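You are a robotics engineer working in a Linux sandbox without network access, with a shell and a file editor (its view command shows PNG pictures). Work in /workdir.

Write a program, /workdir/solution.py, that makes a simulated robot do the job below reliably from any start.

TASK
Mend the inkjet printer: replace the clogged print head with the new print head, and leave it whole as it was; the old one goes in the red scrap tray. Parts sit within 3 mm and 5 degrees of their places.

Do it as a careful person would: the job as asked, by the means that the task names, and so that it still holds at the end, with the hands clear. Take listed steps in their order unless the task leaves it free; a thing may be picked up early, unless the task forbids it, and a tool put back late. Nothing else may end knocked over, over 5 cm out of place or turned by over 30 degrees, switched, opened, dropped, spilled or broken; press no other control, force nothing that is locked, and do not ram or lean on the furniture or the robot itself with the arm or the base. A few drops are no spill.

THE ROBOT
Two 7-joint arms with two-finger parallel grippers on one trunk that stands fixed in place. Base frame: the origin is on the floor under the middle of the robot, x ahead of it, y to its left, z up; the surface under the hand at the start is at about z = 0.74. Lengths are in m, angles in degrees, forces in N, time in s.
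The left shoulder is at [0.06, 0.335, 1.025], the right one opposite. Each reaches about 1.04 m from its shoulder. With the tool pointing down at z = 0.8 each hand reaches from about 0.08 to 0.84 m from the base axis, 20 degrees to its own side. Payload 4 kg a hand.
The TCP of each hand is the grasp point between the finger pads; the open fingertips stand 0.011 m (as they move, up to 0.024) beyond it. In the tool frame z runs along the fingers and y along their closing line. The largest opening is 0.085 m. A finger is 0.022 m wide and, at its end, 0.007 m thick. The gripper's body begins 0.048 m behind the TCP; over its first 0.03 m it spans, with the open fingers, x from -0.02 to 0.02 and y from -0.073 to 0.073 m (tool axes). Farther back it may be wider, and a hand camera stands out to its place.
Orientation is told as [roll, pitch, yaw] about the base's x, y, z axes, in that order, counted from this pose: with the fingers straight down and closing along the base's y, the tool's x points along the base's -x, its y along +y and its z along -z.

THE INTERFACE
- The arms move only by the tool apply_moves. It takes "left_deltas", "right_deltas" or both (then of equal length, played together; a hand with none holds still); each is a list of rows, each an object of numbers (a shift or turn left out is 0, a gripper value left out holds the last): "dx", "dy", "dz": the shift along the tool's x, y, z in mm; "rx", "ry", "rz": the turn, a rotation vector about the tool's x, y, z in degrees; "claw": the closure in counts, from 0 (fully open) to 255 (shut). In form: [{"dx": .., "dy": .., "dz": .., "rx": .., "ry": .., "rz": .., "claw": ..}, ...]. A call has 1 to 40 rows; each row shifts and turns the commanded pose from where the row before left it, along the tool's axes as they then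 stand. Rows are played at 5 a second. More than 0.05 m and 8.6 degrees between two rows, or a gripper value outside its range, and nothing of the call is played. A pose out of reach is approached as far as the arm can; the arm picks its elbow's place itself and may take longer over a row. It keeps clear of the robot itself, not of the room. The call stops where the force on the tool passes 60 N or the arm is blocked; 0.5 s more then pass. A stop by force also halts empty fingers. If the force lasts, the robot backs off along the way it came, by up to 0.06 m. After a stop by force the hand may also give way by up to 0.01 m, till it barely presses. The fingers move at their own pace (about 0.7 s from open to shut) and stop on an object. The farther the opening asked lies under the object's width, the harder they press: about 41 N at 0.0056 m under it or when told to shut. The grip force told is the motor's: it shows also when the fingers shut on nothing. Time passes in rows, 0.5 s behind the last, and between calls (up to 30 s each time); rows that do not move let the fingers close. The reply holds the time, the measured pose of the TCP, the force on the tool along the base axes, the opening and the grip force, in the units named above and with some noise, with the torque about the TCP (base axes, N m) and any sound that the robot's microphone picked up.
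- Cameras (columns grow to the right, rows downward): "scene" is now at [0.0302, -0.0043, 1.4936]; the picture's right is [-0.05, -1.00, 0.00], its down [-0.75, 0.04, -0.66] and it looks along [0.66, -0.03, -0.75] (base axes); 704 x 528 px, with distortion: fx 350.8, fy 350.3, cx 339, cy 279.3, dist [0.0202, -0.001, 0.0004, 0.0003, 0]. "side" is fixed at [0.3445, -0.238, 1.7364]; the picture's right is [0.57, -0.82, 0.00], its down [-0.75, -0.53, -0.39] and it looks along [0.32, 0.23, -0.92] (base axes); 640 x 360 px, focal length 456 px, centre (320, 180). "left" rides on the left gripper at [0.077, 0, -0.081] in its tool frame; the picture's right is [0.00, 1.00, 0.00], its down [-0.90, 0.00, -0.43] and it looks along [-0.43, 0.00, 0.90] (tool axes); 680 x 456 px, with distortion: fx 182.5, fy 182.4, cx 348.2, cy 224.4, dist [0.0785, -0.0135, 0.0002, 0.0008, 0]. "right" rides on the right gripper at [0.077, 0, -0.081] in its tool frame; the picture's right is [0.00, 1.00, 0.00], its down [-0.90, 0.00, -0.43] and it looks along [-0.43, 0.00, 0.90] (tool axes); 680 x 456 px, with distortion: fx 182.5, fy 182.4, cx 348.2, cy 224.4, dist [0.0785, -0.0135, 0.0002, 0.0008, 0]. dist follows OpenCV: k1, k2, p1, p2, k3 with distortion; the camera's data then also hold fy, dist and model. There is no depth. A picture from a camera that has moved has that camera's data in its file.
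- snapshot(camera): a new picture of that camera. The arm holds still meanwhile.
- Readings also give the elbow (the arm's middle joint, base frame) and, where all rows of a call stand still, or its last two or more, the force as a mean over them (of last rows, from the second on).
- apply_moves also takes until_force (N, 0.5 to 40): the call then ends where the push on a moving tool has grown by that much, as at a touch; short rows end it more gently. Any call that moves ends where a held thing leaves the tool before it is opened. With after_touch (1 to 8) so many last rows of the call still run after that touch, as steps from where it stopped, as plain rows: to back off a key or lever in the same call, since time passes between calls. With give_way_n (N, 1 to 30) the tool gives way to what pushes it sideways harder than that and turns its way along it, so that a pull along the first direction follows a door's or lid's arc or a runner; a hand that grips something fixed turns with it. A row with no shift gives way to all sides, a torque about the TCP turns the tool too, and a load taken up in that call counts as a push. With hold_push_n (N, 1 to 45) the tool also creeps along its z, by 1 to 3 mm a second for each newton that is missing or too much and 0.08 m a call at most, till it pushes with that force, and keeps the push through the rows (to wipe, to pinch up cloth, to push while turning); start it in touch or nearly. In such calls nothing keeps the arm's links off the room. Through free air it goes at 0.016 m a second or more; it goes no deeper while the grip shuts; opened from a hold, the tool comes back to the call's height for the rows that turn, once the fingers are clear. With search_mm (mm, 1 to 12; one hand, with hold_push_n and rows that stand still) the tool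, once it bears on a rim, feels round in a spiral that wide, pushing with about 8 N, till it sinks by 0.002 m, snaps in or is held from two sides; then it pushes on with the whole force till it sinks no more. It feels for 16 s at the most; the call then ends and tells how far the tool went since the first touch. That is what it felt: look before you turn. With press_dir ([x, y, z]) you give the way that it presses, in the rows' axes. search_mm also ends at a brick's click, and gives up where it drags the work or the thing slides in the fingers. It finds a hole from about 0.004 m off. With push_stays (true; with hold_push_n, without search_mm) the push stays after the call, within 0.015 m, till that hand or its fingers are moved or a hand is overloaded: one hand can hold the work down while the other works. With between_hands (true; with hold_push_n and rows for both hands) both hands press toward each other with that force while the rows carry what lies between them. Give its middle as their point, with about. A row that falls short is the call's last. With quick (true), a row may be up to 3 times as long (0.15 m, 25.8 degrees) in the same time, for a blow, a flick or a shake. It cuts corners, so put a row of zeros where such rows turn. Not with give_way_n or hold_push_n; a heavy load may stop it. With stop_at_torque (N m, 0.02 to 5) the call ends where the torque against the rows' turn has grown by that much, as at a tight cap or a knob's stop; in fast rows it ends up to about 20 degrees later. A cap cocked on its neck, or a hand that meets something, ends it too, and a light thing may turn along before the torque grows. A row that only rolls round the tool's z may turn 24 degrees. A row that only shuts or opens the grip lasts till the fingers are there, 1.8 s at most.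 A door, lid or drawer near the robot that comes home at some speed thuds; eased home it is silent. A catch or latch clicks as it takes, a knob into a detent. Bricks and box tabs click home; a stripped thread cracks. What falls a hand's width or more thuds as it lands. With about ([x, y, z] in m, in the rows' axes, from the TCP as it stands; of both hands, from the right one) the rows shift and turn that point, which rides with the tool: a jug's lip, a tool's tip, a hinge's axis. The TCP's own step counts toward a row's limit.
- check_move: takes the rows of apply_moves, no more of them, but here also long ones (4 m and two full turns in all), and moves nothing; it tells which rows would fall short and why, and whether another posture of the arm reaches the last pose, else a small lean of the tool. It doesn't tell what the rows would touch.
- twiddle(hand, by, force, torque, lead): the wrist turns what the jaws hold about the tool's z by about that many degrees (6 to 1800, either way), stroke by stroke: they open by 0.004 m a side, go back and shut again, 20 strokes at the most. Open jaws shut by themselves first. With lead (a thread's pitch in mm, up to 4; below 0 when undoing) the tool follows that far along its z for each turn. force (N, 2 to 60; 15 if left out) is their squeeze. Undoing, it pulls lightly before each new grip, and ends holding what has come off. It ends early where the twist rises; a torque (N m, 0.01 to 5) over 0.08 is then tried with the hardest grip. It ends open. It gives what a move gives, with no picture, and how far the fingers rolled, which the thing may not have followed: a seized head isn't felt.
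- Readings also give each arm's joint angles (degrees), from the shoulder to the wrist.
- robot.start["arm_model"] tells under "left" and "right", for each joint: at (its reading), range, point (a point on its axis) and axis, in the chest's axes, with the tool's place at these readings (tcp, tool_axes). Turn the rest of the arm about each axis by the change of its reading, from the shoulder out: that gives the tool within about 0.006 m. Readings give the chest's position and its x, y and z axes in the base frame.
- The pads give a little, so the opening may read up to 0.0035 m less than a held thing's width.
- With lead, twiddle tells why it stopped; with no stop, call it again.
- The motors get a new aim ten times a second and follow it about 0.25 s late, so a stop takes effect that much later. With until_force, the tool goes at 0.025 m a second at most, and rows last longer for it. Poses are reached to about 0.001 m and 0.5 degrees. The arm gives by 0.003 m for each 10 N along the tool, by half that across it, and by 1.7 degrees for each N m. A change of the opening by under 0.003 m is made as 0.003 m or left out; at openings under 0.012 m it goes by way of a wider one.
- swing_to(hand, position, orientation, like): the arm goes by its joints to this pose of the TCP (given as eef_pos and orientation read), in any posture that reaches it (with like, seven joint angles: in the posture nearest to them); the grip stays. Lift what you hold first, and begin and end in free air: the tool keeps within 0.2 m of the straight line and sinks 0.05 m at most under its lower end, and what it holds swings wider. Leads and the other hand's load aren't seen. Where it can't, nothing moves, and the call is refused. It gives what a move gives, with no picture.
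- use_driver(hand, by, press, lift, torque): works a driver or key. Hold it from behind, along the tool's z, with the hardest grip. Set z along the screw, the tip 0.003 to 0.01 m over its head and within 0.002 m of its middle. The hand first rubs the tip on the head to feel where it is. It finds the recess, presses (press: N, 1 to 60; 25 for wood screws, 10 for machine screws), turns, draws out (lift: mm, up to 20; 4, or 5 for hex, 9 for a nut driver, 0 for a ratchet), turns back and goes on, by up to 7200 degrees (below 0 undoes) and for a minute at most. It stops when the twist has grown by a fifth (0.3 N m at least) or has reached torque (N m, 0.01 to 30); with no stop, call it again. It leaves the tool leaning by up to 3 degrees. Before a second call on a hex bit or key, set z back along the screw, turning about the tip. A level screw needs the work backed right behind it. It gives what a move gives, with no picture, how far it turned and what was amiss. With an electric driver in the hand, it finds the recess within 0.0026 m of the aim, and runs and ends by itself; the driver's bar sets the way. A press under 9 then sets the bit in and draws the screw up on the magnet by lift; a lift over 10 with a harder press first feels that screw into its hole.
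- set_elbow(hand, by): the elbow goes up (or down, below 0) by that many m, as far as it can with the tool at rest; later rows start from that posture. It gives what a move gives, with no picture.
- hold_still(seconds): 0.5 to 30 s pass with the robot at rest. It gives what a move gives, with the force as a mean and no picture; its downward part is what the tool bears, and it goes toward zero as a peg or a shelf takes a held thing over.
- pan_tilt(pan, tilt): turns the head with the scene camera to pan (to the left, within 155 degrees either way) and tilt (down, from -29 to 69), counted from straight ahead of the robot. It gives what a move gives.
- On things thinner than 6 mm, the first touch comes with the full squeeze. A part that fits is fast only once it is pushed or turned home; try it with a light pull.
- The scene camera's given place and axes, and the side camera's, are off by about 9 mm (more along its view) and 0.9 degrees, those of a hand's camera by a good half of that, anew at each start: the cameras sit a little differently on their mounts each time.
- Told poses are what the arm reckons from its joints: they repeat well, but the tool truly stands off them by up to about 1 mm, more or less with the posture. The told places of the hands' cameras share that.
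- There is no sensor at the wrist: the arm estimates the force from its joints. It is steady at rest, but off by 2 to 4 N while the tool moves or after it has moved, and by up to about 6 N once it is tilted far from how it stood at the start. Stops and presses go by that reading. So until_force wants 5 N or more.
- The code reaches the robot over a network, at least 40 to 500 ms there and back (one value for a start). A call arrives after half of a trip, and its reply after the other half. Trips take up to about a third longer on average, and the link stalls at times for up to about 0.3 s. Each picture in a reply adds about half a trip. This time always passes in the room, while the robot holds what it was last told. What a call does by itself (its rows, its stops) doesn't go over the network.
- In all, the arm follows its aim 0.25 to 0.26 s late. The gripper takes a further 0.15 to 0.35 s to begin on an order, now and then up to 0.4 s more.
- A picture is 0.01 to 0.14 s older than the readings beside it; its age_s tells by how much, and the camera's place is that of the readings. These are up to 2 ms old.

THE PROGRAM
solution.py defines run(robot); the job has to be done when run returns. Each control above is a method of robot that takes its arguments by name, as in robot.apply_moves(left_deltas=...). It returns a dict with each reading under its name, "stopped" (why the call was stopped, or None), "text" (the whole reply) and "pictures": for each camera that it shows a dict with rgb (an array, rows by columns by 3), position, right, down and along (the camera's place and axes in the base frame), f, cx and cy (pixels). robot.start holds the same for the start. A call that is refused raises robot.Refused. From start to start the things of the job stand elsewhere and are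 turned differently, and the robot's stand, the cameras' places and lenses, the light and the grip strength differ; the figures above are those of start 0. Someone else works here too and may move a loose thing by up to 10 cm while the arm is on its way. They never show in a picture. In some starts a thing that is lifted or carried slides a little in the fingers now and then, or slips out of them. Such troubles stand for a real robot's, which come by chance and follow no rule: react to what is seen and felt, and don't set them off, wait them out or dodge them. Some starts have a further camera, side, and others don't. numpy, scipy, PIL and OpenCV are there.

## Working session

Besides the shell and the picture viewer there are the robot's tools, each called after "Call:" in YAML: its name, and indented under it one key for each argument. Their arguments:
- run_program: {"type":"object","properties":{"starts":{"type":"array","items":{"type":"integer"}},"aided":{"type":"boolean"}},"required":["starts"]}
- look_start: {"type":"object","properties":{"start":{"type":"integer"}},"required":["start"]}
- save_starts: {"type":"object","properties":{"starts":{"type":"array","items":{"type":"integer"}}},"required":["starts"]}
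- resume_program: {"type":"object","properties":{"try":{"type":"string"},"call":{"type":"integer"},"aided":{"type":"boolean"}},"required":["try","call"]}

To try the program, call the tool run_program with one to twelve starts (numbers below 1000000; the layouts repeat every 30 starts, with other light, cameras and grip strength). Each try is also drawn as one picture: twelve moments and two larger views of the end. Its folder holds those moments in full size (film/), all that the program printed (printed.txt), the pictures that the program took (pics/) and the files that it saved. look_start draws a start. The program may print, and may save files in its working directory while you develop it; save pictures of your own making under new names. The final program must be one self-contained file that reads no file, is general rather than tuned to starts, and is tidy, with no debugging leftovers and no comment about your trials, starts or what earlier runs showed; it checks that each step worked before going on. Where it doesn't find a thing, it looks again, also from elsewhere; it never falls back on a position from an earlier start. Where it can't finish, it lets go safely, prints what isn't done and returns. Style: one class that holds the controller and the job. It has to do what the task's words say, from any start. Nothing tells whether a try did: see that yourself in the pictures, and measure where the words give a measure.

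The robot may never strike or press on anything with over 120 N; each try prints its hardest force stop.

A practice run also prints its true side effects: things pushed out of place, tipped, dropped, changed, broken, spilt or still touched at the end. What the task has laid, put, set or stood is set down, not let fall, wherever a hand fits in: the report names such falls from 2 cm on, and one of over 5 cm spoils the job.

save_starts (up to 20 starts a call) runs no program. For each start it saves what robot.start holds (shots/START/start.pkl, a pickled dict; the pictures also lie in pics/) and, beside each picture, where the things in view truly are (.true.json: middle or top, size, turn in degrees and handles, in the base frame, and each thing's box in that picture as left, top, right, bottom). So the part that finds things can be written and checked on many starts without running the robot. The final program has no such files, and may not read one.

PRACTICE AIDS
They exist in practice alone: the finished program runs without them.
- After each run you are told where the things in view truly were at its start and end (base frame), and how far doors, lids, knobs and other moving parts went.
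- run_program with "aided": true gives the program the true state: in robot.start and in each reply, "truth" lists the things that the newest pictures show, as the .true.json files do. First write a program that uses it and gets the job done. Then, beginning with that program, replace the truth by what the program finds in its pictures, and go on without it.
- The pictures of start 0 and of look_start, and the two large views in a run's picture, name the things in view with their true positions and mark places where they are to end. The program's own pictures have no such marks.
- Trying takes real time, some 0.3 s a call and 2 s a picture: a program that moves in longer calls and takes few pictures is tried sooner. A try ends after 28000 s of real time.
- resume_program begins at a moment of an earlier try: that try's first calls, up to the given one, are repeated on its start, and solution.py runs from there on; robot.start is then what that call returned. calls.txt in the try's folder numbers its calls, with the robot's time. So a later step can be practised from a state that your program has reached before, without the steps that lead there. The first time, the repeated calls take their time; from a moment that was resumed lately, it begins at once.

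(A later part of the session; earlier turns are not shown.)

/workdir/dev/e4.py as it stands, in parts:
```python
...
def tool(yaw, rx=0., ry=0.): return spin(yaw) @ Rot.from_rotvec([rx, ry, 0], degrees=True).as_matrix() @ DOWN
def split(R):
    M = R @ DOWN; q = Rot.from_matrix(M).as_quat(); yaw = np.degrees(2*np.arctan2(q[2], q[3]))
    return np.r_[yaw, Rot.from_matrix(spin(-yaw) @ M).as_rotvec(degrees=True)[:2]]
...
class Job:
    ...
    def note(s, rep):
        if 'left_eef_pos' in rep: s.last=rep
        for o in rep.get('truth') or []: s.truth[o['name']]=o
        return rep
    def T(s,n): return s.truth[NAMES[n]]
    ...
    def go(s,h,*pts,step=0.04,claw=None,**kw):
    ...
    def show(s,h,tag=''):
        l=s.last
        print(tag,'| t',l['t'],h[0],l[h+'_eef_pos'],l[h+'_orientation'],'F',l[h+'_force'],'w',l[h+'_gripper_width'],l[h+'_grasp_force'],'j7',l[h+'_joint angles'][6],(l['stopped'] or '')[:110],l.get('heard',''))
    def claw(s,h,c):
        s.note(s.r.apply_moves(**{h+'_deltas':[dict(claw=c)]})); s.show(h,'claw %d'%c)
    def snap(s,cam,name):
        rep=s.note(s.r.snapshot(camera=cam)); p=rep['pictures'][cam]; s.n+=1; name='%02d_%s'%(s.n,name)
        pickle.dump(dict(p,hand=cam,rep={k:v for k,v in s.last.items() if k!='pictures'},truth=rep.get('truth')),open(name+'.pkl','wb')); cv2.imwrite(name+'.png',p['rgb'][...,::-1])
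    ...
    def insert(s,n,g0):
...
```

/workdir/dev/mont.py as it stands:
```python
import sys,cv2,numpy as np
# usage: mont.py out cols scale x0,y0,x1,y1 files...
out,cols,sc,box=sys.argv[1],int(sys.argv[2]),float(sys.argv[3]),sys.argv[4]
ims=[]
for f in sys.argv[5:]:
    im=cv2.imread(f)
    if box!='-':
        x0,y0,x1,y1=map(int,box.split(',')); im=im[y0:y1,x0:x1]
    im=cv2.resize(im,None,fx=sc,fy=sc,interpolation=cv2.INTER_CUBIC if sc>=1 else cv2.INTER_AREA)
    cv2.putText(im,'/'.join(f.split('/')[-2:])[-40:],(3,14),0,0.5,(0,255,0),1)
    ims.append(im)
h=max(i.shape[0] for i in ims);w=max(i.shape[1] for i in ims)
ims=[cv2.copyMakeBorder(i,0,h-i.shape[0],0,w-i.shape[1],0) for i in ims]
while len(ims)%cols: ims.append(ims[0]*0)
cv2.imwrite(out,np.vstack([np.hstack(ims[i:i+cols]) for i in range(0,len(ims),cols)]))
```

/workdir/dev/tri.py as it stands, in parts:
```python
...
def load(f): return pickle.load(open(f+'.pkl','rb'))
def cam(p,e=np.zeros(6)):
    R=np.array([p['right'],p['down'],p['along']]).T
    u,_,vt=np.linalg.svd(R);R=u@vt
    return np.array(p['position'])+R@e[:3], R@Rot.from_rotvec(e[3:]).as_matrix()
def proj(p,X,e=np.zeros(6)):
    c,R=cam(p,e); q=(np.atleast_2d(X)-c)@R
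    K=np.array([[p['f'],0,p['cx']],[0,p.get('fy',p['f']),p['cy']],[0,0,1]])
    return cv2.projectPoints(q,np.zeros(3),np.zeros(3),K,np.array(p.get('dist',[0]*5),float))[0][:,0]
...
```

```bash
cd /workdir; R=runs/007_start1; sed -n '4,45p' $R/printed.txt | cut -c1-170; echo; R=runs/007_start0; grep -n "TRUE\|ferry\|^to \|RESYNC\|MOVED\|stopped" $R/printed.txt | cut -c1-190 | sed -n '9,60p'
```

```text
   TRUE above colour [0.621, -0.201, 0.85] -90.0 0
go [ 0.621  -0.201   0.8985] | t 13.7 r [0.621, -0.2008, 0.8989] [0.0, 0.0, 90.0] F [0.6, -2.3, 1.5] w 0.0684 0.0 j7 -105.9  
go [ 0.621  -0.201   0.8835] | t 15.0 r [0.621, -0.201, 0.8842] [0.1, 0.1, 90.0] F [-0.6, -3.3, 1.3] w 0.0684 0.1 j7 -105.9  
claw 255 | t 16.9 r [0.6209, -0.201, 0.8844] [0.0, 0.0, 90.0] F [-0.9, -3.7, 1.0] w 0.0532 41.5 j7 -105.9  
go [ 0.621  -0.201   0.8865] | t 17.8 r [0.6209, -0.201, 0.8844] [0.0, 0.0, 90.0] F [0.5, -3.1, -5.3] w 0.0532 41.7 j7 -105.9  
go [ 0.621  -0.201   0.8895] | t 18.6 r [0.6209, -0.201, 0.8844] [0.0, 0.0, 90.0] F [1.5, -2.8, -12.1] w 0.0532 41.2 j7 -105.9  
go [ 0.621  -0.201   0.8925] | t 19.5 r [0.6209, -0.201, 0.8844] [0.0, 0.0, 90.0] F [2.2, -2.3, -18.2] w 0.0532 41.2 j7 -105.9  
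go [ 0.621  -0.201   0.8955] | t 20.4 r [0.6203, -0.2011, 0.8864] [0.8, 0.0, 90.0] F [0.2, -2.1, -19.7] w 0.0532 42.1 j7 -105.7  
go [ 0.621  -0.201   0.8985] | t 21.2 r [0.6198, -0.2011, 0.8872] [1.2, 0.0, 89.8] F [0.0, -2.0, -20.8] w 0.0532 41.4 j7 -105.8  
go [ 0.621  -0.201   0.9015] | t 22.1 r [0.6185, -0.2016, 0.8879] [1.4, 0.1, 89.7] F [-0.3, -3.1, -21.7] w 0.0532 41.3 j7 -105.8  
go [ 0.621  -0.201   0.9045] | t 22.9 r [0.6192, -0.2017, 0.8886] [1.7, 0.1, 89.7] F [-0.3, -4.3, -20.5] w 0.0532 41.8 j7 -105.7  
go [ 0.621  -0.201   0.9075] | t 23.8 r [0.618, -0.2014, 0.8908] [2.1, 0.4, 89.9] F [-1.2, -2.4, -22.5] w 0.0532 41.7 j7 -105.8  
go [ 0.621  -0.201   0.9105] | t 24.8 r [0.6178, -0.2018, 0.8902] [2.2, 0.1, 89.8] F [-1.5, -2.8, -20.2] w 0.0532 40.7 j7 -105.6  
go [ 0.621  -0.201   0.9135] | t 25.6 r [0.6173, -0.2013, 0.8918] [2.5, 0.3, 89.7] F [0.3, -1.1, -19.7] w 0.0532 41.8 j7 -105.7  
go [ 0.621  -0.201   0.9165] | t 26.5 r [0.6169, -0.202, 0.8919] [2.7, 0.3, 89.8] F [0.5, -0.8, -21.0] w 0.0532 41.5 j7 -105.5  
RESYNC
go [ 0.621  -0.201   0.9195] | t 27.3 r [0.6171, -0.202, 0.8924] [2.9, 0.3, 89.9] F [0.4, -0.9, -21.0] w 0.0532 41.6 j7 -105.4  
go [ 0.6171 -0.202   0.8954] | t 28.2 r [0.616, -0.2015, 0.8932] [3.1, 0.3, 89.7] F [2.5, -2.0, -20.4] w 0.0532 41.7 j7 -105.6  
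go [ 0.6171 -0.202   0.8984] | t 29.1 r [0.615, -0.2017, 0.8947] [3.4, 0.6, 89.9] F [1.4, -1.5, -21.3] w 0.0532 41.8 j7 -105.6  
go [ 0.621  -0.201   0.9485] | t 30.9 r [0.6114, -0.2041, 0.903] [7.4, 0.7, 89.9] F [-1.3, -6.0, -20.0] w 0.0532 41.3 j7 -105.2 stopped in row 3 (right hand): the arm was
   TRUE pulled colour [0.606, -0.204, 0.869] -90.0 7
   TRUE  printer [0.619, -0.194, 0.819] -90.0 7
RESYNC
go [ 0.406  -0.32    0.8115] | t 34.0 r [0.3872, -0.324, 0.8837] [5.2, 0.4, 89.9] F [-3.6, -0.8, 1.8] w 0.054 35.0 j7 -94.4 stopped in row 10 (right hand): the force on t
   TRUE put colour [0.386, -0.325, 0.857] -90.0 2
go [ 0.406  -0.32    0.7895] | t 35.6 r [0.3881, -0.3241, 0.886] [5.2, 0.5, 89.9] F [-1.9, -1.2, 0.3] w 0.0536 33.9 j7 -94.3 stopped in row 3 (right hand): the force on t
claw 30 | t 37.7 r [0.3877, -0.3241, 0.8856] [5.3, 0.5, 90.0] F [0.7, -1.9, 1.5] w 0.0757 0.1 j7 -94.2  
go [ 0.406  -0.32    0.8495] | t 39.2 r [0.3998, -0.3232, 0.868] [6.7, 0.4, 90.0] F [-3.7, -3.5, 2.8] w 0.0836 0.0 j7 -94.2 stopped in row 2 (right hand): the force on th
   TRUE laid colour [0.385, -0.325, 0.852] -90.0 2
go [ 0.3969 -0.3219  0.93  ] | t 40.5 r [0.4016, -0.3227, 0.9323] [6.2, 0.5, 90.0] F [-1.4, -1.0, 2.1] w 0.0844 0.0 j7 -93.3  
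go [ 0.385  -0.297   0.9435] | t 41.9 r [0.3899, -0.2981, 0.9461] [1.1, -0.1, 89.9] F [1.1, -1.5, 1.1] w 0.0684 0.1 j7 -96.6  
   TRUE above black [0.385, -0.297, 0.85] -90.0 0
go [ 0.385  -0.297   0.8985] | t 43.2 r [0.3889, -0.2978, 0.9003] [1.2, -0.1, 89.9] F [0.1, -1.4, 1.5] w 0.0684 0.0 j7 -97.2  
go [ 0.385  -0.297   0.8835] | t 44.5 r [0.3884, -0.2981, 0.8856] [1.2, -0.1, 89.9] F [1.1, -1.2, 1.2] w 0.0684 0.0 j7 -97.4  
claw 255 | t 46.5 r [0.3854, -0.2981, 0.8859] [1.7, -0.1, 89.9] F [-5.1, -1.5, 2.6] w 0.0532 42.4 j7 -97.5  
go [ 0.385  -0.297   0.8865] | t 47.4 r [0.3854, -0.2981, 0.8859] [1.7, -0.1, 89.9] F [-3.4, -1.1, -4.6] w 0.0532 41.3 j7 -97.5  
go [ 0.385  -0.297   0.8895] | t 48.3 r [0.3854, -0.2981, 0.8859] [1.7, -0.1, 89.9] F [-2.0, -1.0, -11.9] w 0.0532 41.8 j7 -97.5  
go [ 0.385  -0.297   0.8925] | t 49.1 r [0.387, -0.298, 0.888] [2.3, -0.1, 89.9] F [-1.3, -1.6, -19.7] w 0.0532 41.1 j7 -97.3  
go [ 0.385  -0.297   0.8955] | t 50.0 r [0.3883, -0.2984, 0.89] [2.6, -0.3, 89.8] F [-0.2, -1.7, -23.2] w 0.0532 41.3 j7 -96.9  
go [ 0.385  -0.297   0.8985] | t 50.9 r [0.3886, -0.2984, 0.8928] [2.7, -0.6, 89.9] F [2.1, -1.3, -24.8] w 0.0532 41.4 j7 -96.4  
go [ 0.385  -0.297   0.9015] | t 51.9 r [0.3872, -0.2983, 0.9017] [2.0, -0.1, 89.9] F [-0.5, -0.9, -24.3] w 0.0532 41.1 j7 -97.0  
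go [ 0.385  -0.297   0.9045] | t 53.6 r [0.3893, -0.2981, 0.9069] [1.5, -0.2, 89.9] F [-0.5, -0.7, -23.0] w 0.0532 41.6 j7 -96.9  

31:   TRUE  printer [0.69, -0.24, 0.802] -90.0 0
33:   TRUE put black [0.457, -0.27, 0.777] -90.0 1
34:go [ 0.456  -0.27    0.7895] | t 49.5 r [0.4562, -0.2697, 0.8008] [-0.1, -0.1, 90.0] F [0.5, -0.1, 0.3] w 0.0532 40.6 j7 -67.5 stopped in row 5 (right hand): the force on the tool changed
37:   TRUE laid black [0.456, -0.269, 0.766] -90.0 0
40:   TRUE above old [0.666, -0.24, 0.835] -90.0 0
50:   TRUE pulled old [0.666, -0.24, 0.9] -90.0 0
51:   TRUE  printer [0.69, -0.24, 0.802] -90.0 0
53:   TRUE put old [0.446, -0.12, 0.772] -90.0 0
54:go [ 0.418 -0.12   0.787] | t 74.3 r [0.4183, -0.1214, 0.801] [0.0, 0.2, 90.0] F [0.6, -1.8, 0.4] w 0.0084 40.8 j7 -90.7 stopped in row 4 (right hand): the force on the tool changed by as
57:   TRUE laid old [0.447, -0.12, 0.765] -90.0 0
59:ferry old (0, 0, 0)
62:   TRUE above old [0.447, -0.12, 0.765] -90.0 0
65:   TRUE at old [0.447, -0.12, 0.765] -90.0 0
68:   TRUE lifted old [0.446, -0.12, 0.82] -90.0 0
69:to 135
71:   TRUE put old [0.618, 0.057, 0.783] 135.0 3
72:go [0.6398 0.0748 0.791 ] | t 101.6 l [0.641, 0.0747, 0.8] [-0.4, 0.2, 135.2] F [-0.4, 0.2, 3.3] w 0.0084 41.2 j7 10.6 stopped in row 5 (left hand): the force on the tool changed by as mu
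75:   TRUE laid old [0.618, 0.057, 0.769] 134.0 0
77:ferry new (15, 180, 15)
80:   TRUE above new [0.768, 0.072, 0.765] -1.0 0
83:   TRUE at new [0.768, 0.072, 0.765] -1.0 0
86:   TRUE lifted new [0.767, 0.072, 0.821] -1.0 1
87:to -45
89:   TRUE put new [0.444, -0.118, 0.775] -45.0 4
90:go [ 0.422  -0.1356  0.7891] | t 127.0 l [0.4218, -0.1349, 0.8011] [-0.3, 14.8, 134.9] F [0.5, 1.3, 1.6] w 0.0084 40.8 j7 -26.7 stopped in row 5 (left hand): the force on the tool changed
93:   TRUE laid new [0.444, -0.117, 0.765] -44.0 0
97:   TRUE above new [0.444, -0.117, 0.765] -44.0 0
100:   TRUE at new [0.444, -0.117, 0.765] -44.0 0
103:   TRUE lifted new [0.444, -0.117, 0.805] -44.0 0
105:   TRUE over new [0.667, -0.239, 0.875] -90.0 0
106:go [ 0.638 -0.24   0.863] | t 150.9 r [0.6389, -0.2408, 0.8963] [0.1, -0.1, 89.8] F [0.5, -0.3, 1.3] w 0.0084 40.8 j7 -80.2 stopped in row 5 (right hand): the force on the tool changed b
107:   TRUE touch new [0.667, -0.239, 0.865] -90.0 0
117:   TRUE pressed new [0.667, -0.239, 0.865] -90.0 0
121:   TRUE done new [0.667, -0.24, 0.865] -90.0 0
124:   TRUE above black [0.456, -0.269, 0.766] -90.0 0
127:   TRUE at black [0.456, -0.269, 0.766] -90.0 0
130:   TRUE lifted black [0.457, -0.269, 0.806] -90.0 0
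132:   TRUE over black [0.676, -0.223, 0.903] -90.0 14
133:go [ 0.671  -0.224   0.8795] | t 181.7 r [0.6727, -0.2245, 0.9277] [-0.7, -0.3, 90.0] F [1.1, -1.0, 1.4] w 0.0575 40.4 j7 -83.9 stopped in row 3 (right hand): the force on the tool chang
134:   TRUE touch black [0.676, -0.223, 0.903] -90.0 14
144:   TRUE pressed black [0.675, -0.223, 0.903] -90.0 15
148:   TRUE done black [0.615, -0.145, 0.798] 10.0 90
151:   TRUE above colour [0.457, -0.37, 0.766] -90.0 0
154:   TRUE at colour [0.457, -0.37, 0.766] -90.0 0
157:   TRUE lifted colour [0.457, -0.37, 0.806] -90.0 0
159:   TRUE over colour [0.672, -0.251, 0.91] -90.0 0
160:go [ 0.671  -0.251   0.8795] | t 212.9 r [0.6709, -0.2521, 0.9396] [0.0, 0.2, 90.1] F [1.4, 0.6, -1.5] w 0.0532 40.4 j7 -81.9 stopped in row 4 (right hand): the force on the tool changed
161:   TRUE touch colour [0.671, -0.251, 0.907] -90.0 0
171:   TRUE pressed colour [0.67, -0.251, 0.89] -90.0 0
175:   TRUE done colour [0.654, -0.26, 0.846] -80.0 39
```

View /workdir/runs/007_start0/film.png

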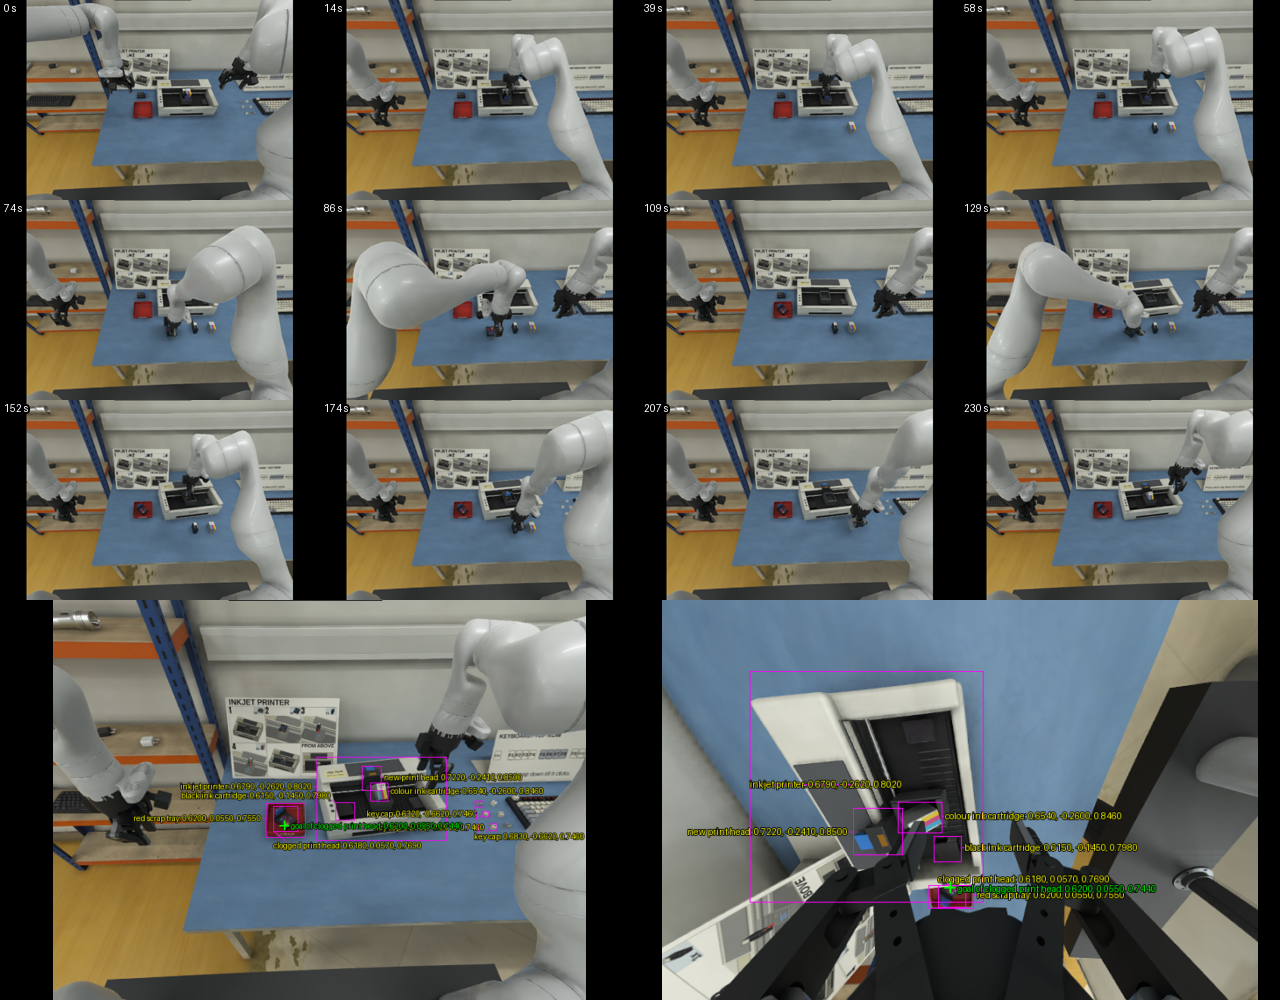

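```bash
cd /workdir; cat > dev/tr.py <<'EOF'
import pickle,glob,sys
last={}
for f in sorted(glob.glob(sys.argv[1]+'/*.pkl')):
    p=pickle.load(open(f,'rb'))
    for o in p.get('truth') or []:
        if o['name'] in sys.argv[2:]:
            v=(o['centre'],o['yaw'],o['tilt'])
            if last.get(o['name'])!=v: print(f.split('/')[-1],p['rep']['t'],o['name'],v); last[o['name']]=v
EOF
python3 dev/tr.py runs/007_start0 "inkjet printer" "red scrap tray"; sed -n '104,135p' runs/007_start0/printed.txt | cut -c1-170; R=runs/007_start0; python3 dev/mont.py pics/m.png 3 2.2 200,110,500,400 $R/*over_new.png $R/*touch_new.png $R/*done_new.png $R/*held_new.png $R/*at_new.png
```

```text
01_scene.pkl 3.1 inkjet printer ([0.69, -0.24, 0.802], -90.0, 0)
01_scene.pkl 3.1 red scrap tray ([0.62, 0.055, 0.755], -90.0, 0)
19_put_old.pkl 99.1 inkjet printer ([0.697, -0.237, 0.802], -92.0, 0)
25_put_new.pkl 124.8 inkjet printer ([0.679, -0.262, 0.802], -83.0, 0)
go [ 0.638 -0.24   0.907] | t 148.6 r [0.6395, -0.2412, 0.9073] [0.0, -0.1, 89.8] F [2.2, -0.3, 0.6] w 0.0084 40.2 j7 -80.5  
   TRUE over new [0.667, -0.239, 0.875] -90.0 0
go [ 0.638 -0.24   0.863] | t 150.9 r [0.6389, -0.2408, 0.8963] [0.1, -0.1, 89.8] F [0.5, -0.3, 1.3] w 0.0084 40.8 j7 -80.2 stopped in row 5 (right hand): the force on th
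   TRUE touch new [0.667, -0.239, 0.865] -90.0 0
go [ 0.638  -0.24    0.8943] | t 152.4 r [0.6389, -0.2408, 0.8963] [0.1, -0.1, 89.8] F [0.0, -0.3, 4.2] w 0.0084 40.3 j7 -80.2  
go [ 0.638  -0.24    0.8923] | t 153.4 r [0.639, -0.2408, 0.8963] [0.0, -0.1, 89.8] F [-0.8, -0.4, 7.0] w 0.0084 41.2 j7 -80.2  
go [ 0.638  -0.24    0.8903] | t 154.4 r [0.639, -0.2408, 0.8963] [0.0, -0.1, 89.8] F [-1.4, -0.6, 9.5] w 0.0084 39.7 j7 -80.2  
go [ 0.638  -0.24    0.8883] | t 155.4 r [0.6392, -0.2408, 0.8963] [0.0, -0.1, 89.8] F [-3.2, -0.5, 12.5] w 0.0084 40.8 j7 -80.2  
go [ 0.638  -0.24    0.8863] | t 156.4 r [0.6392, -0.2409, 0.8963] [-0.2, -0.2, 89.8] F [-1.9, -0.8, 15.5] w 0.0084 40.6 j7 -80.1  
go [ 0.638  -0.24    0.8843] | t 157.4 r [0.6392, -0.2409, 0.8963] [-0.3, -0.2, 89.9] F [-3.8, -0.6, 19.9] w 0.0084 41.1 j7 -80.1  
go [ 0.638  -0.24    0.8823] | t 158.4 r [0.6392, -0.2408, 0.8962] [-0.3, -0.2, 89.9] F [-4.9, -0.6, 23.0] w 0.0084 40.6 j7 -80.1  
go [ 0.638  -0.24    0.8803] | t 159.5 r [0.6392, -0.2408, 0.8962] [-0.4, -0.2, 89.8] F [-5.4, -0.8, 24.6] w 0.0084 41.1 j7 -80.1  
go [ 0.638  -0.24    0.8783] | t 160.5 r [0.6392, -0.2408, 0.8962] [-0.4, -0.2, 89.8] F [-6.6, -0.8, 28.0] w 0.0084 40.8 j7 -80.1  
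   TRUE pressed new [0.667, -0.239, 0.865] -90.0 0
go [ 0.6392 -0.2408  0.8982] | t 161.9 r [0.6392, -0.2417, 0.8979] [0.1, -0.1, 89.8] F [2.7, 0.0, 0.2] w 0.0084 39.9 j7 -80.3  
claw 175 | t 163.3 r [0.6394, -0.2417, 0.898] [0.1, -0.1, 89.8] F [2.7, -0.1, 0.6] w 0.0265 0.1 j7 -80.3  
go [ 0.638 -0.24   0.927] | t 164.3 r [0.6384, -0.2406, 0.9271] [0.1, -0.1, 89.8] F [0.9, -1.4, -0.7] w 0.0265 0.1 j7 -81.4  
   TRUE done new [0.667, -0.24, 0.865] -90.0 0
go [ 0.456 -0.269  0.93 ] | t 167.1 r [0.4563, -0.2693, 0.9303] [-0.2, -0.2, 89.8] F [1.3, 0.3, -0.2] w 0.0265 0.1 j7 -79.8  
go [ 0.456  -0.269   0.8595] | t 168.8 r [0.4564, -0.2695, 0.8597] [-0.1, 0.0, 90.0] F [1.6, 0.4, -1.4] w 0.0753 0.0 j7 -73.2  
   TRUE above black [0.456, -0.269, 0.766] -90.0 0
go [ 0.456  -0.269   0.8115] | t 170.7 r [0.456, -0.2695, 0.8113] [-0.1, 0.0, 89.9] F [1.2, -0.7, -0.1] w 0.0753 0.1 j7 -68.8  
go [ 0.456  -0.269   0.7995] | t 172.0 r [0.4562, -0.2699, 0.8] [-0.1, 0.0, 90.0] F [-1.0, -0.4, -0.1] w 0.0753 0.1 j7 -67.7  
   TRUE at black [0.456, -0.269, 0.766] -90.0 0
claw 255 | t 174.4 r [0.4564, -0.2699, 0.8001] [-0.1, 0.0, 90.0] F [-0.4, -1.2, 2.1] w 0.0532 40.6 j7 -67.7  
go [ 0.456  -0.269   0.8395] | t 175.6 r [0.4562, -0.2696, 0.8401] [-0.1, 0.0, 90.0] F [2.1, -0.4, -1.3] w 0.0532 40.7 j7 -71.5  
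   TRUE lifted black [0.457, -0.269, 0.806] -90.0 0
go [ 0.671  -0.224   0.9135] | t 179.9 r [0.6719, -0.2245, 0.9279] [-0.6, -0.2, 90.1] F [-7.6, -1.8, 19.9] w 0.0575 40.1 j7 -83.8  
   TRUE over black [0.676, -0.223, 0.903] -90.0 14
go [ 0.671  -0.224   0.8795] | t 181.7 r [0.6727, -0.2245, 0.9277] [-0.7, -0.3, 90.0] F [1.1, -1.0, 1.4] w 0.0575 40.4 j7 -83.9 stopped in row 3 (right hand): the force o
   TRUE touch black [0.676, -0.223, 0.903] -90.0 14
go [ 0.671  -0.224   0.9257] | t 183.2 r [0.6718, -0.2242, 0.9279] [-0.4, 0.1, 90.1] F [-1.1, 0.7, 3.8] w 0.0575 40.3 j7 -84.2  
```

View /workdir/pics/m.png

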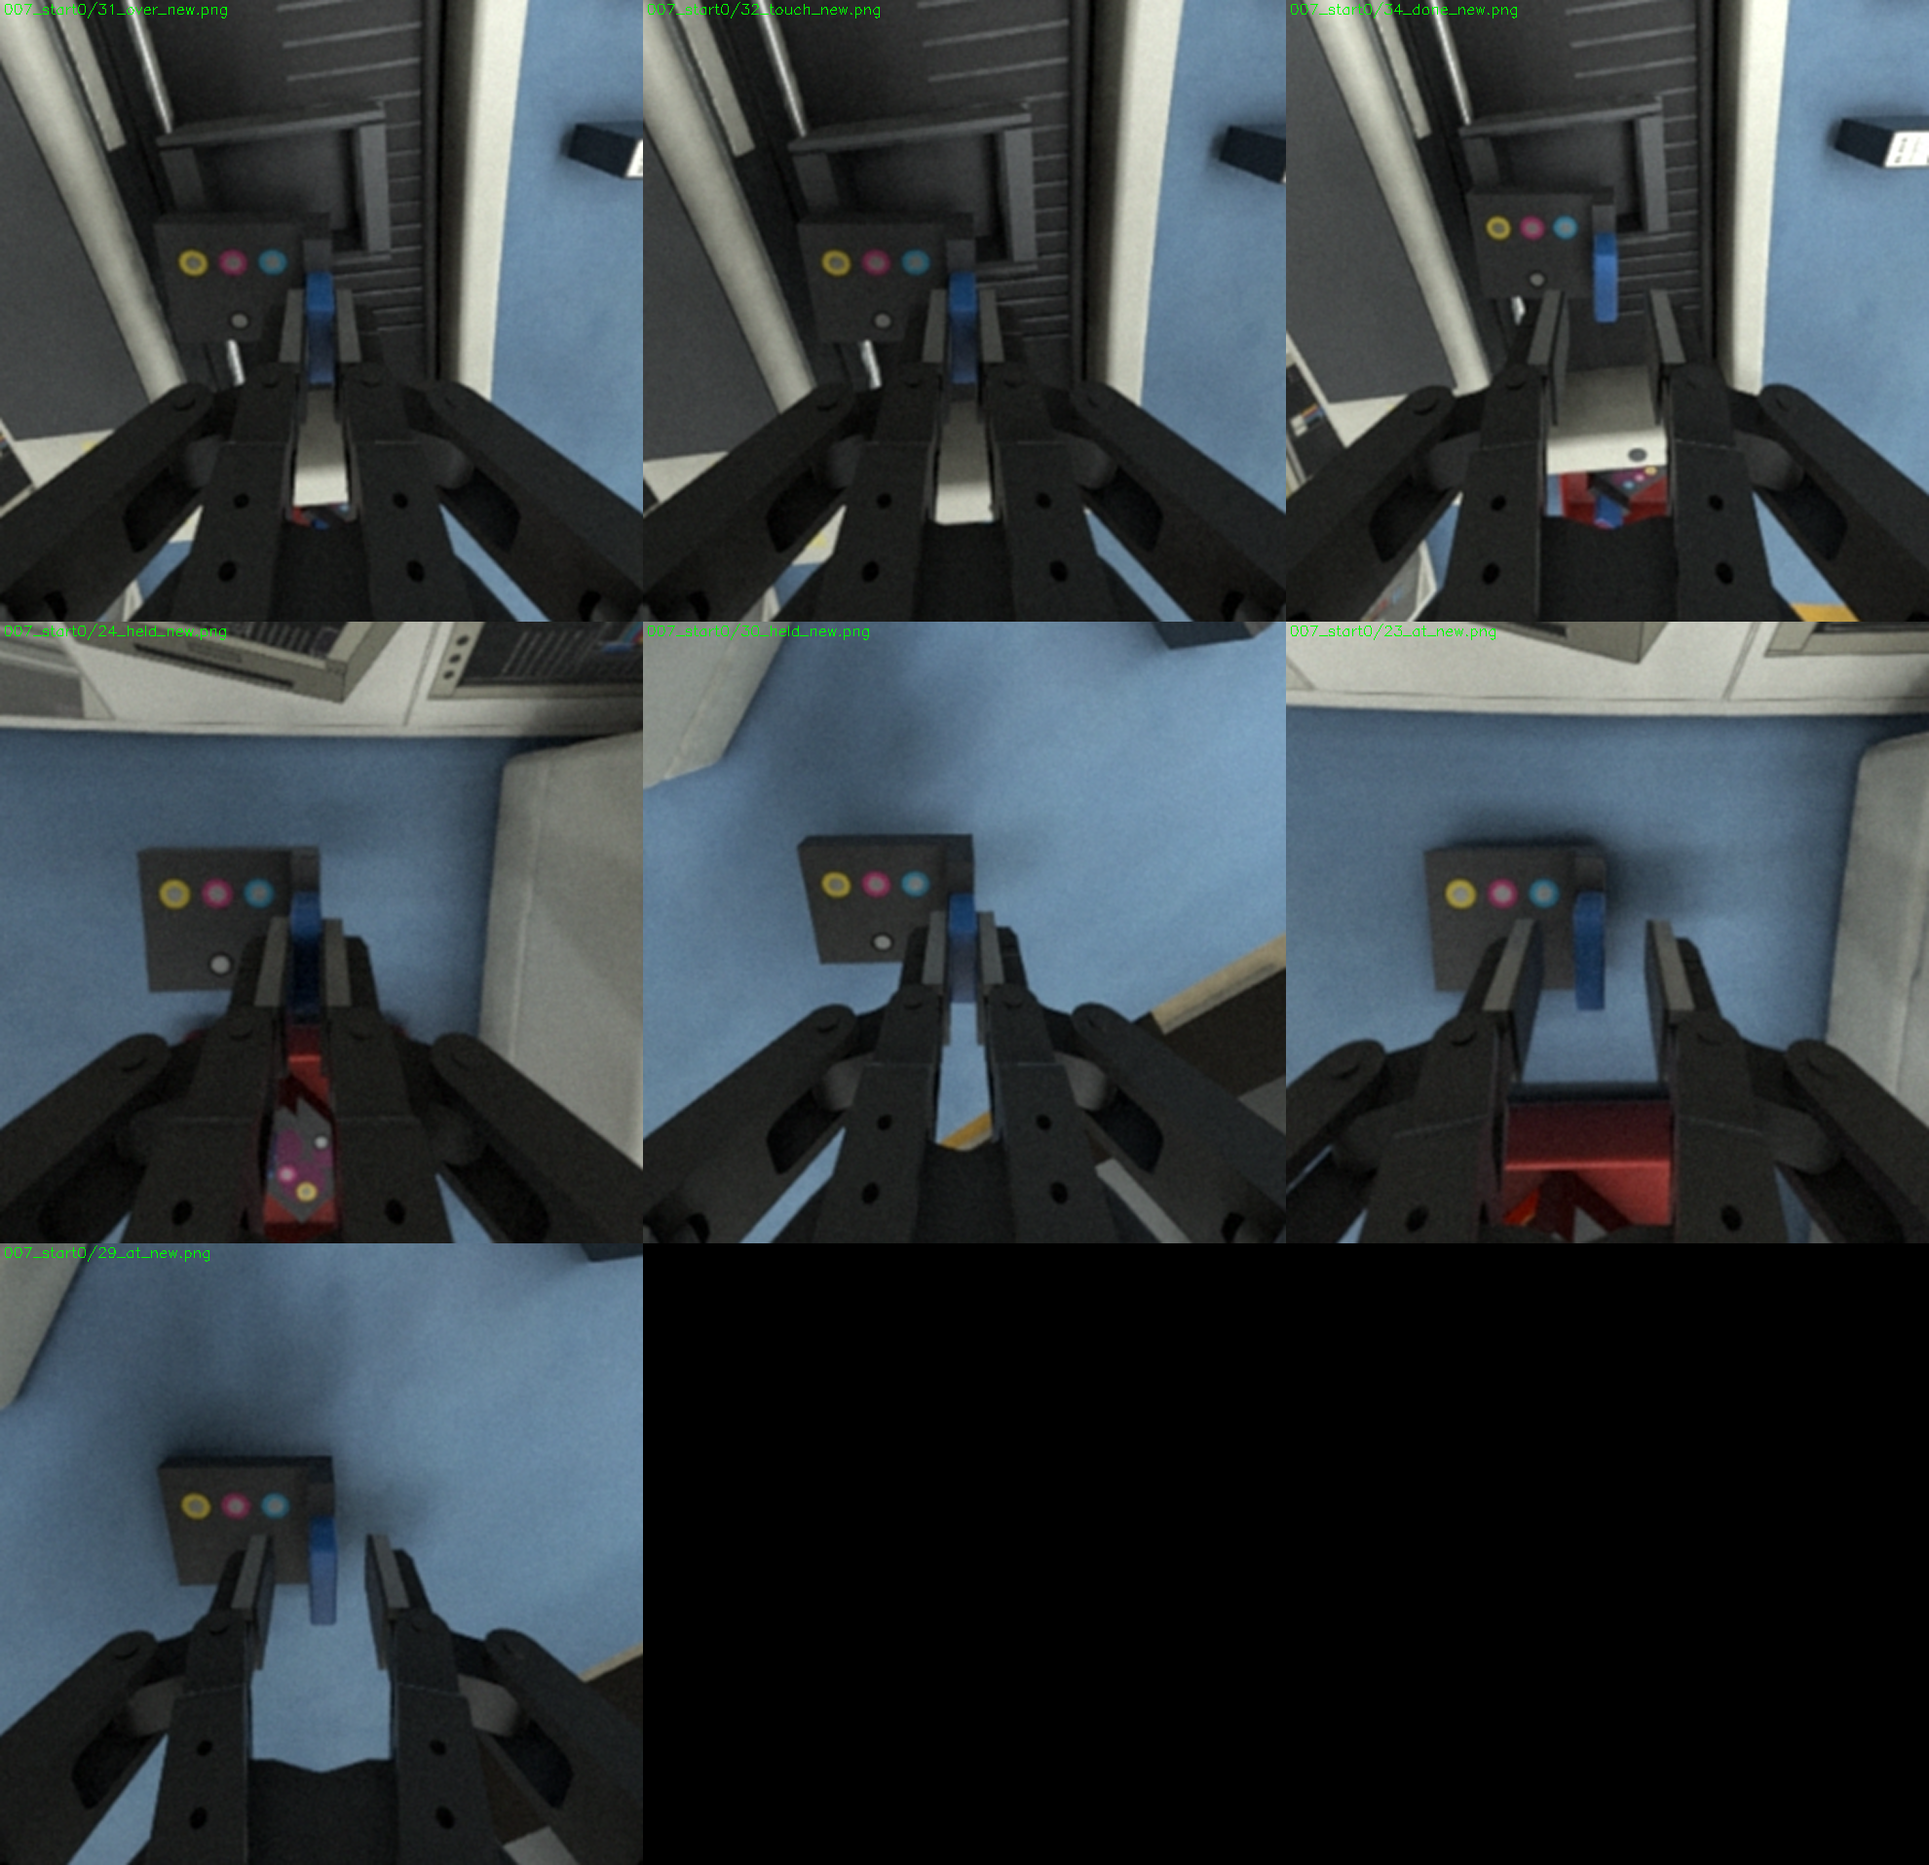

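```bash
cd /workdir; cat > dev/ortho.py <<'EOF'
import sys; sys.path.insert(0,'dev')
from tri import *
def ortho(p,c,z,hx,hy,res,e=np.zeros(6),yaw=0):
    xs=np.arange(hx,-hx,-res); ys=np.arange(hy,-hy,-res)
    X,Y=np.meshgrid(xs,ys,indexing='ij'); a=np.radians(yaw)
    P=np.stack([c[0]+X*np.cos(a)-Y*np.sin(a),c[1]+X*np.sin(a)+Y*np.cos(a),0*X+z],-1).reshape(-1,3)
    cc,R=cam(p,e); q=(P-cc)@R; n=q[:,:2]/np.maximum(q[:,2:],1e-3); r2=(n**2).sum(1,keepdims=True); k=p.get('dist',[0]*5)
    uv=proj(p,P,e); uv[(r2[:,0]>4.5)|(q[:,2]<0.01)]=-10
    uv=uv.reshape(*X.shape,2).astype(np.float32)
    return cv2.remap(p['rgb'][...,::-1],uv[...,0],uv[...,1],cv2.INTER_CUBIC)
def grid(im,hx,hy,res,step):
    im=im.copy()
    for v in np.arange(-np.floor(hx/step)*step,hx,step):
        r=int(round((hx-v)/res)); cv2.line(im,(0,r),(10,r),(0,255,0)); cv2.putText(im,'%d'%round(v*1000),(12,r+4),0,0.35,(0,255,0))
    for v in np.arange(-np.floor(hy/step)*step,hy,step):
        c=int(round((hy-v)/res)); cv2.line(im,(c,0),(c,10),(0,255,0)); cv2.putText(im,'%d'%round(v*1000),(c-10,22),0,0.35,(0,255,0))
    return im
EOF
R=runs/007_start0; python3 dev/mont.py pics/m.png 2 1.5 - $R/02_high.png runs/004_start0/r0.png runs/005_start0/c4.png runs/004_start0/l0.png
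```

```text
(no output)
```

View /workdir/pics/m.png

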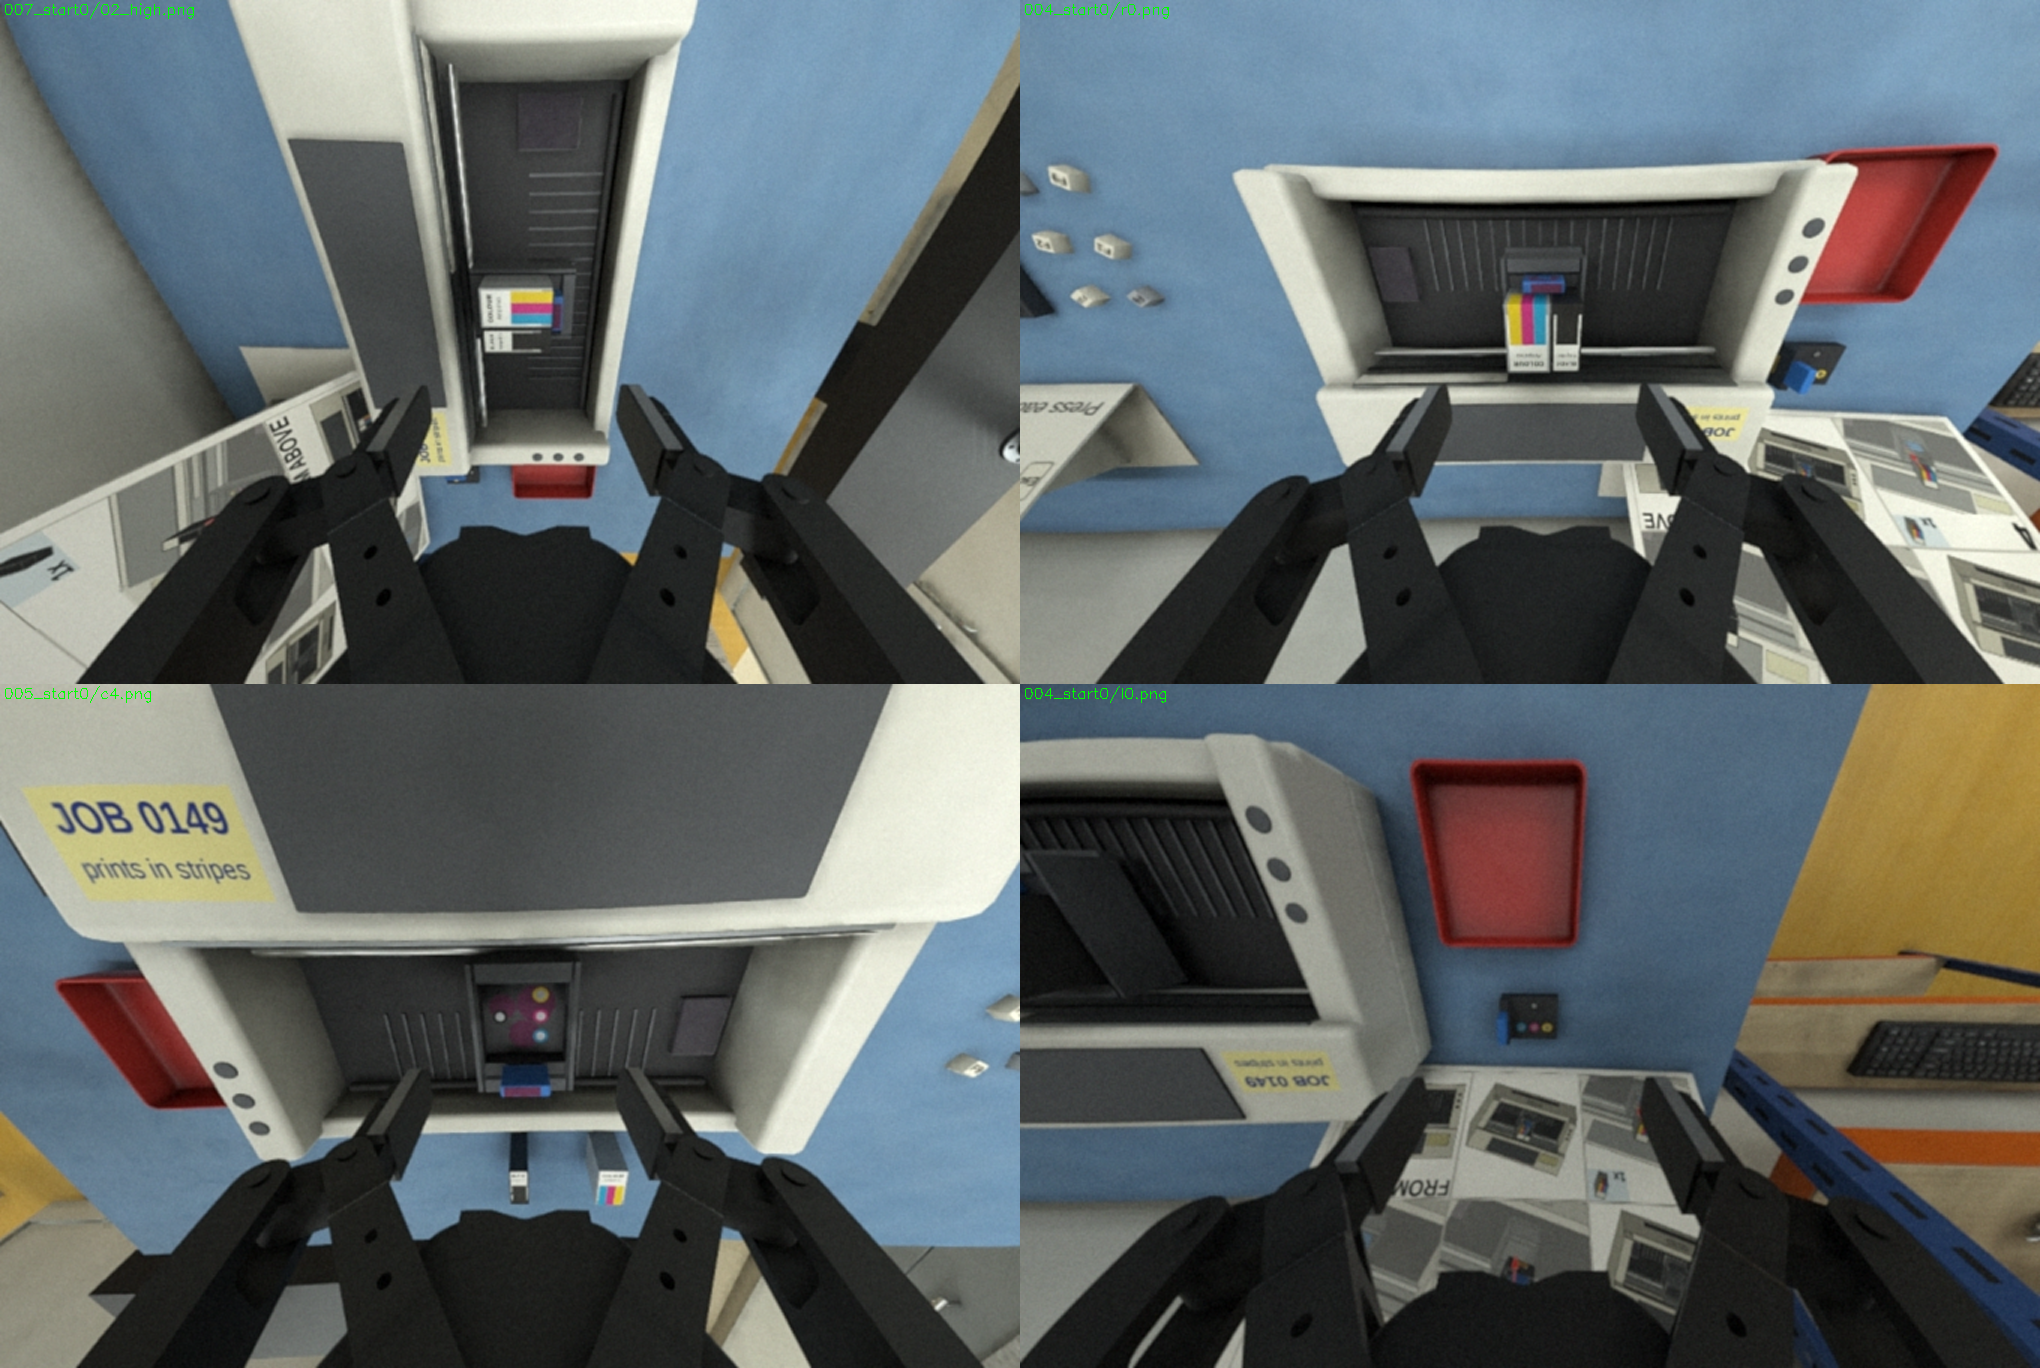

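```bash
cd /workdir; sed '/^def run/,$d' dev/e4.py > dev/lib4.py; cat > dev/e5.py <<'EOF'
def run(robot):
    s=Job(robot); h='right'; H=np.array(s.T('old')['centre']); H[2]=0
    def view(name,p,R,h='right'):
        s.go(h,(H+p,R)); s.note(robot.hold_still(seconds=0.5)); s.snap(h,name)
    view('v',[0.0,0,0.93],tool(0)); view('v',[0.05,0,0.92],tool(0)); view('v',[0.0,0,1.02],tool(0))
    view('v',[0.0,0.0,0.93],tool(90)); view('v',[0.0,0.05,0.91],tool(90)); view('v',[0.0,0,0.92],tool(90,0,25)); view('v',[0.0,0.03,0.92],tool(90,0,-20))
    view('v',[0.0,0,0.93],tool(90,25,0)); view('v',[0.0,0,0.93],tool(90,-25,0)); view('v',[0.09,0.03,0.93],tool(90,0,0)); 
    view('v',[0,0,0.93],tool(180)); view('v',[-0.05,0,0.92],tool(180)); view('v',[0,0,0.93],tool(270)); view('v',[0,-0.04,0.92],tool(270))
    view('v',[-0.2,0,0.92],tool(180)); view('v',[-0.27,0,0.92],tool(90))
    s.claw(h,255)
    for name,x,y,yaw in (('table',-0.2,0,90),('front',-0.092,-0.05,90),('floor',-0.01,-0.09,0),('side',-0.02,-0.177,0),('rear',0.075,-0.02,0),('top',0.005,-0.011,0)):
        s.go(h,(H+[x,y,0.92],tool(yaw))); s.go(h,H+[x,y,0.75],step=0.004,until_force=6); s.note(robot.hold_still(seconds=0.5)); s.show(h,'PROBE '+name); s.go(h,H+[x,y,0.92])
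EOF
cat dev/lib4.py dev/e5.py > solution.py
```

```text
(no output)
```

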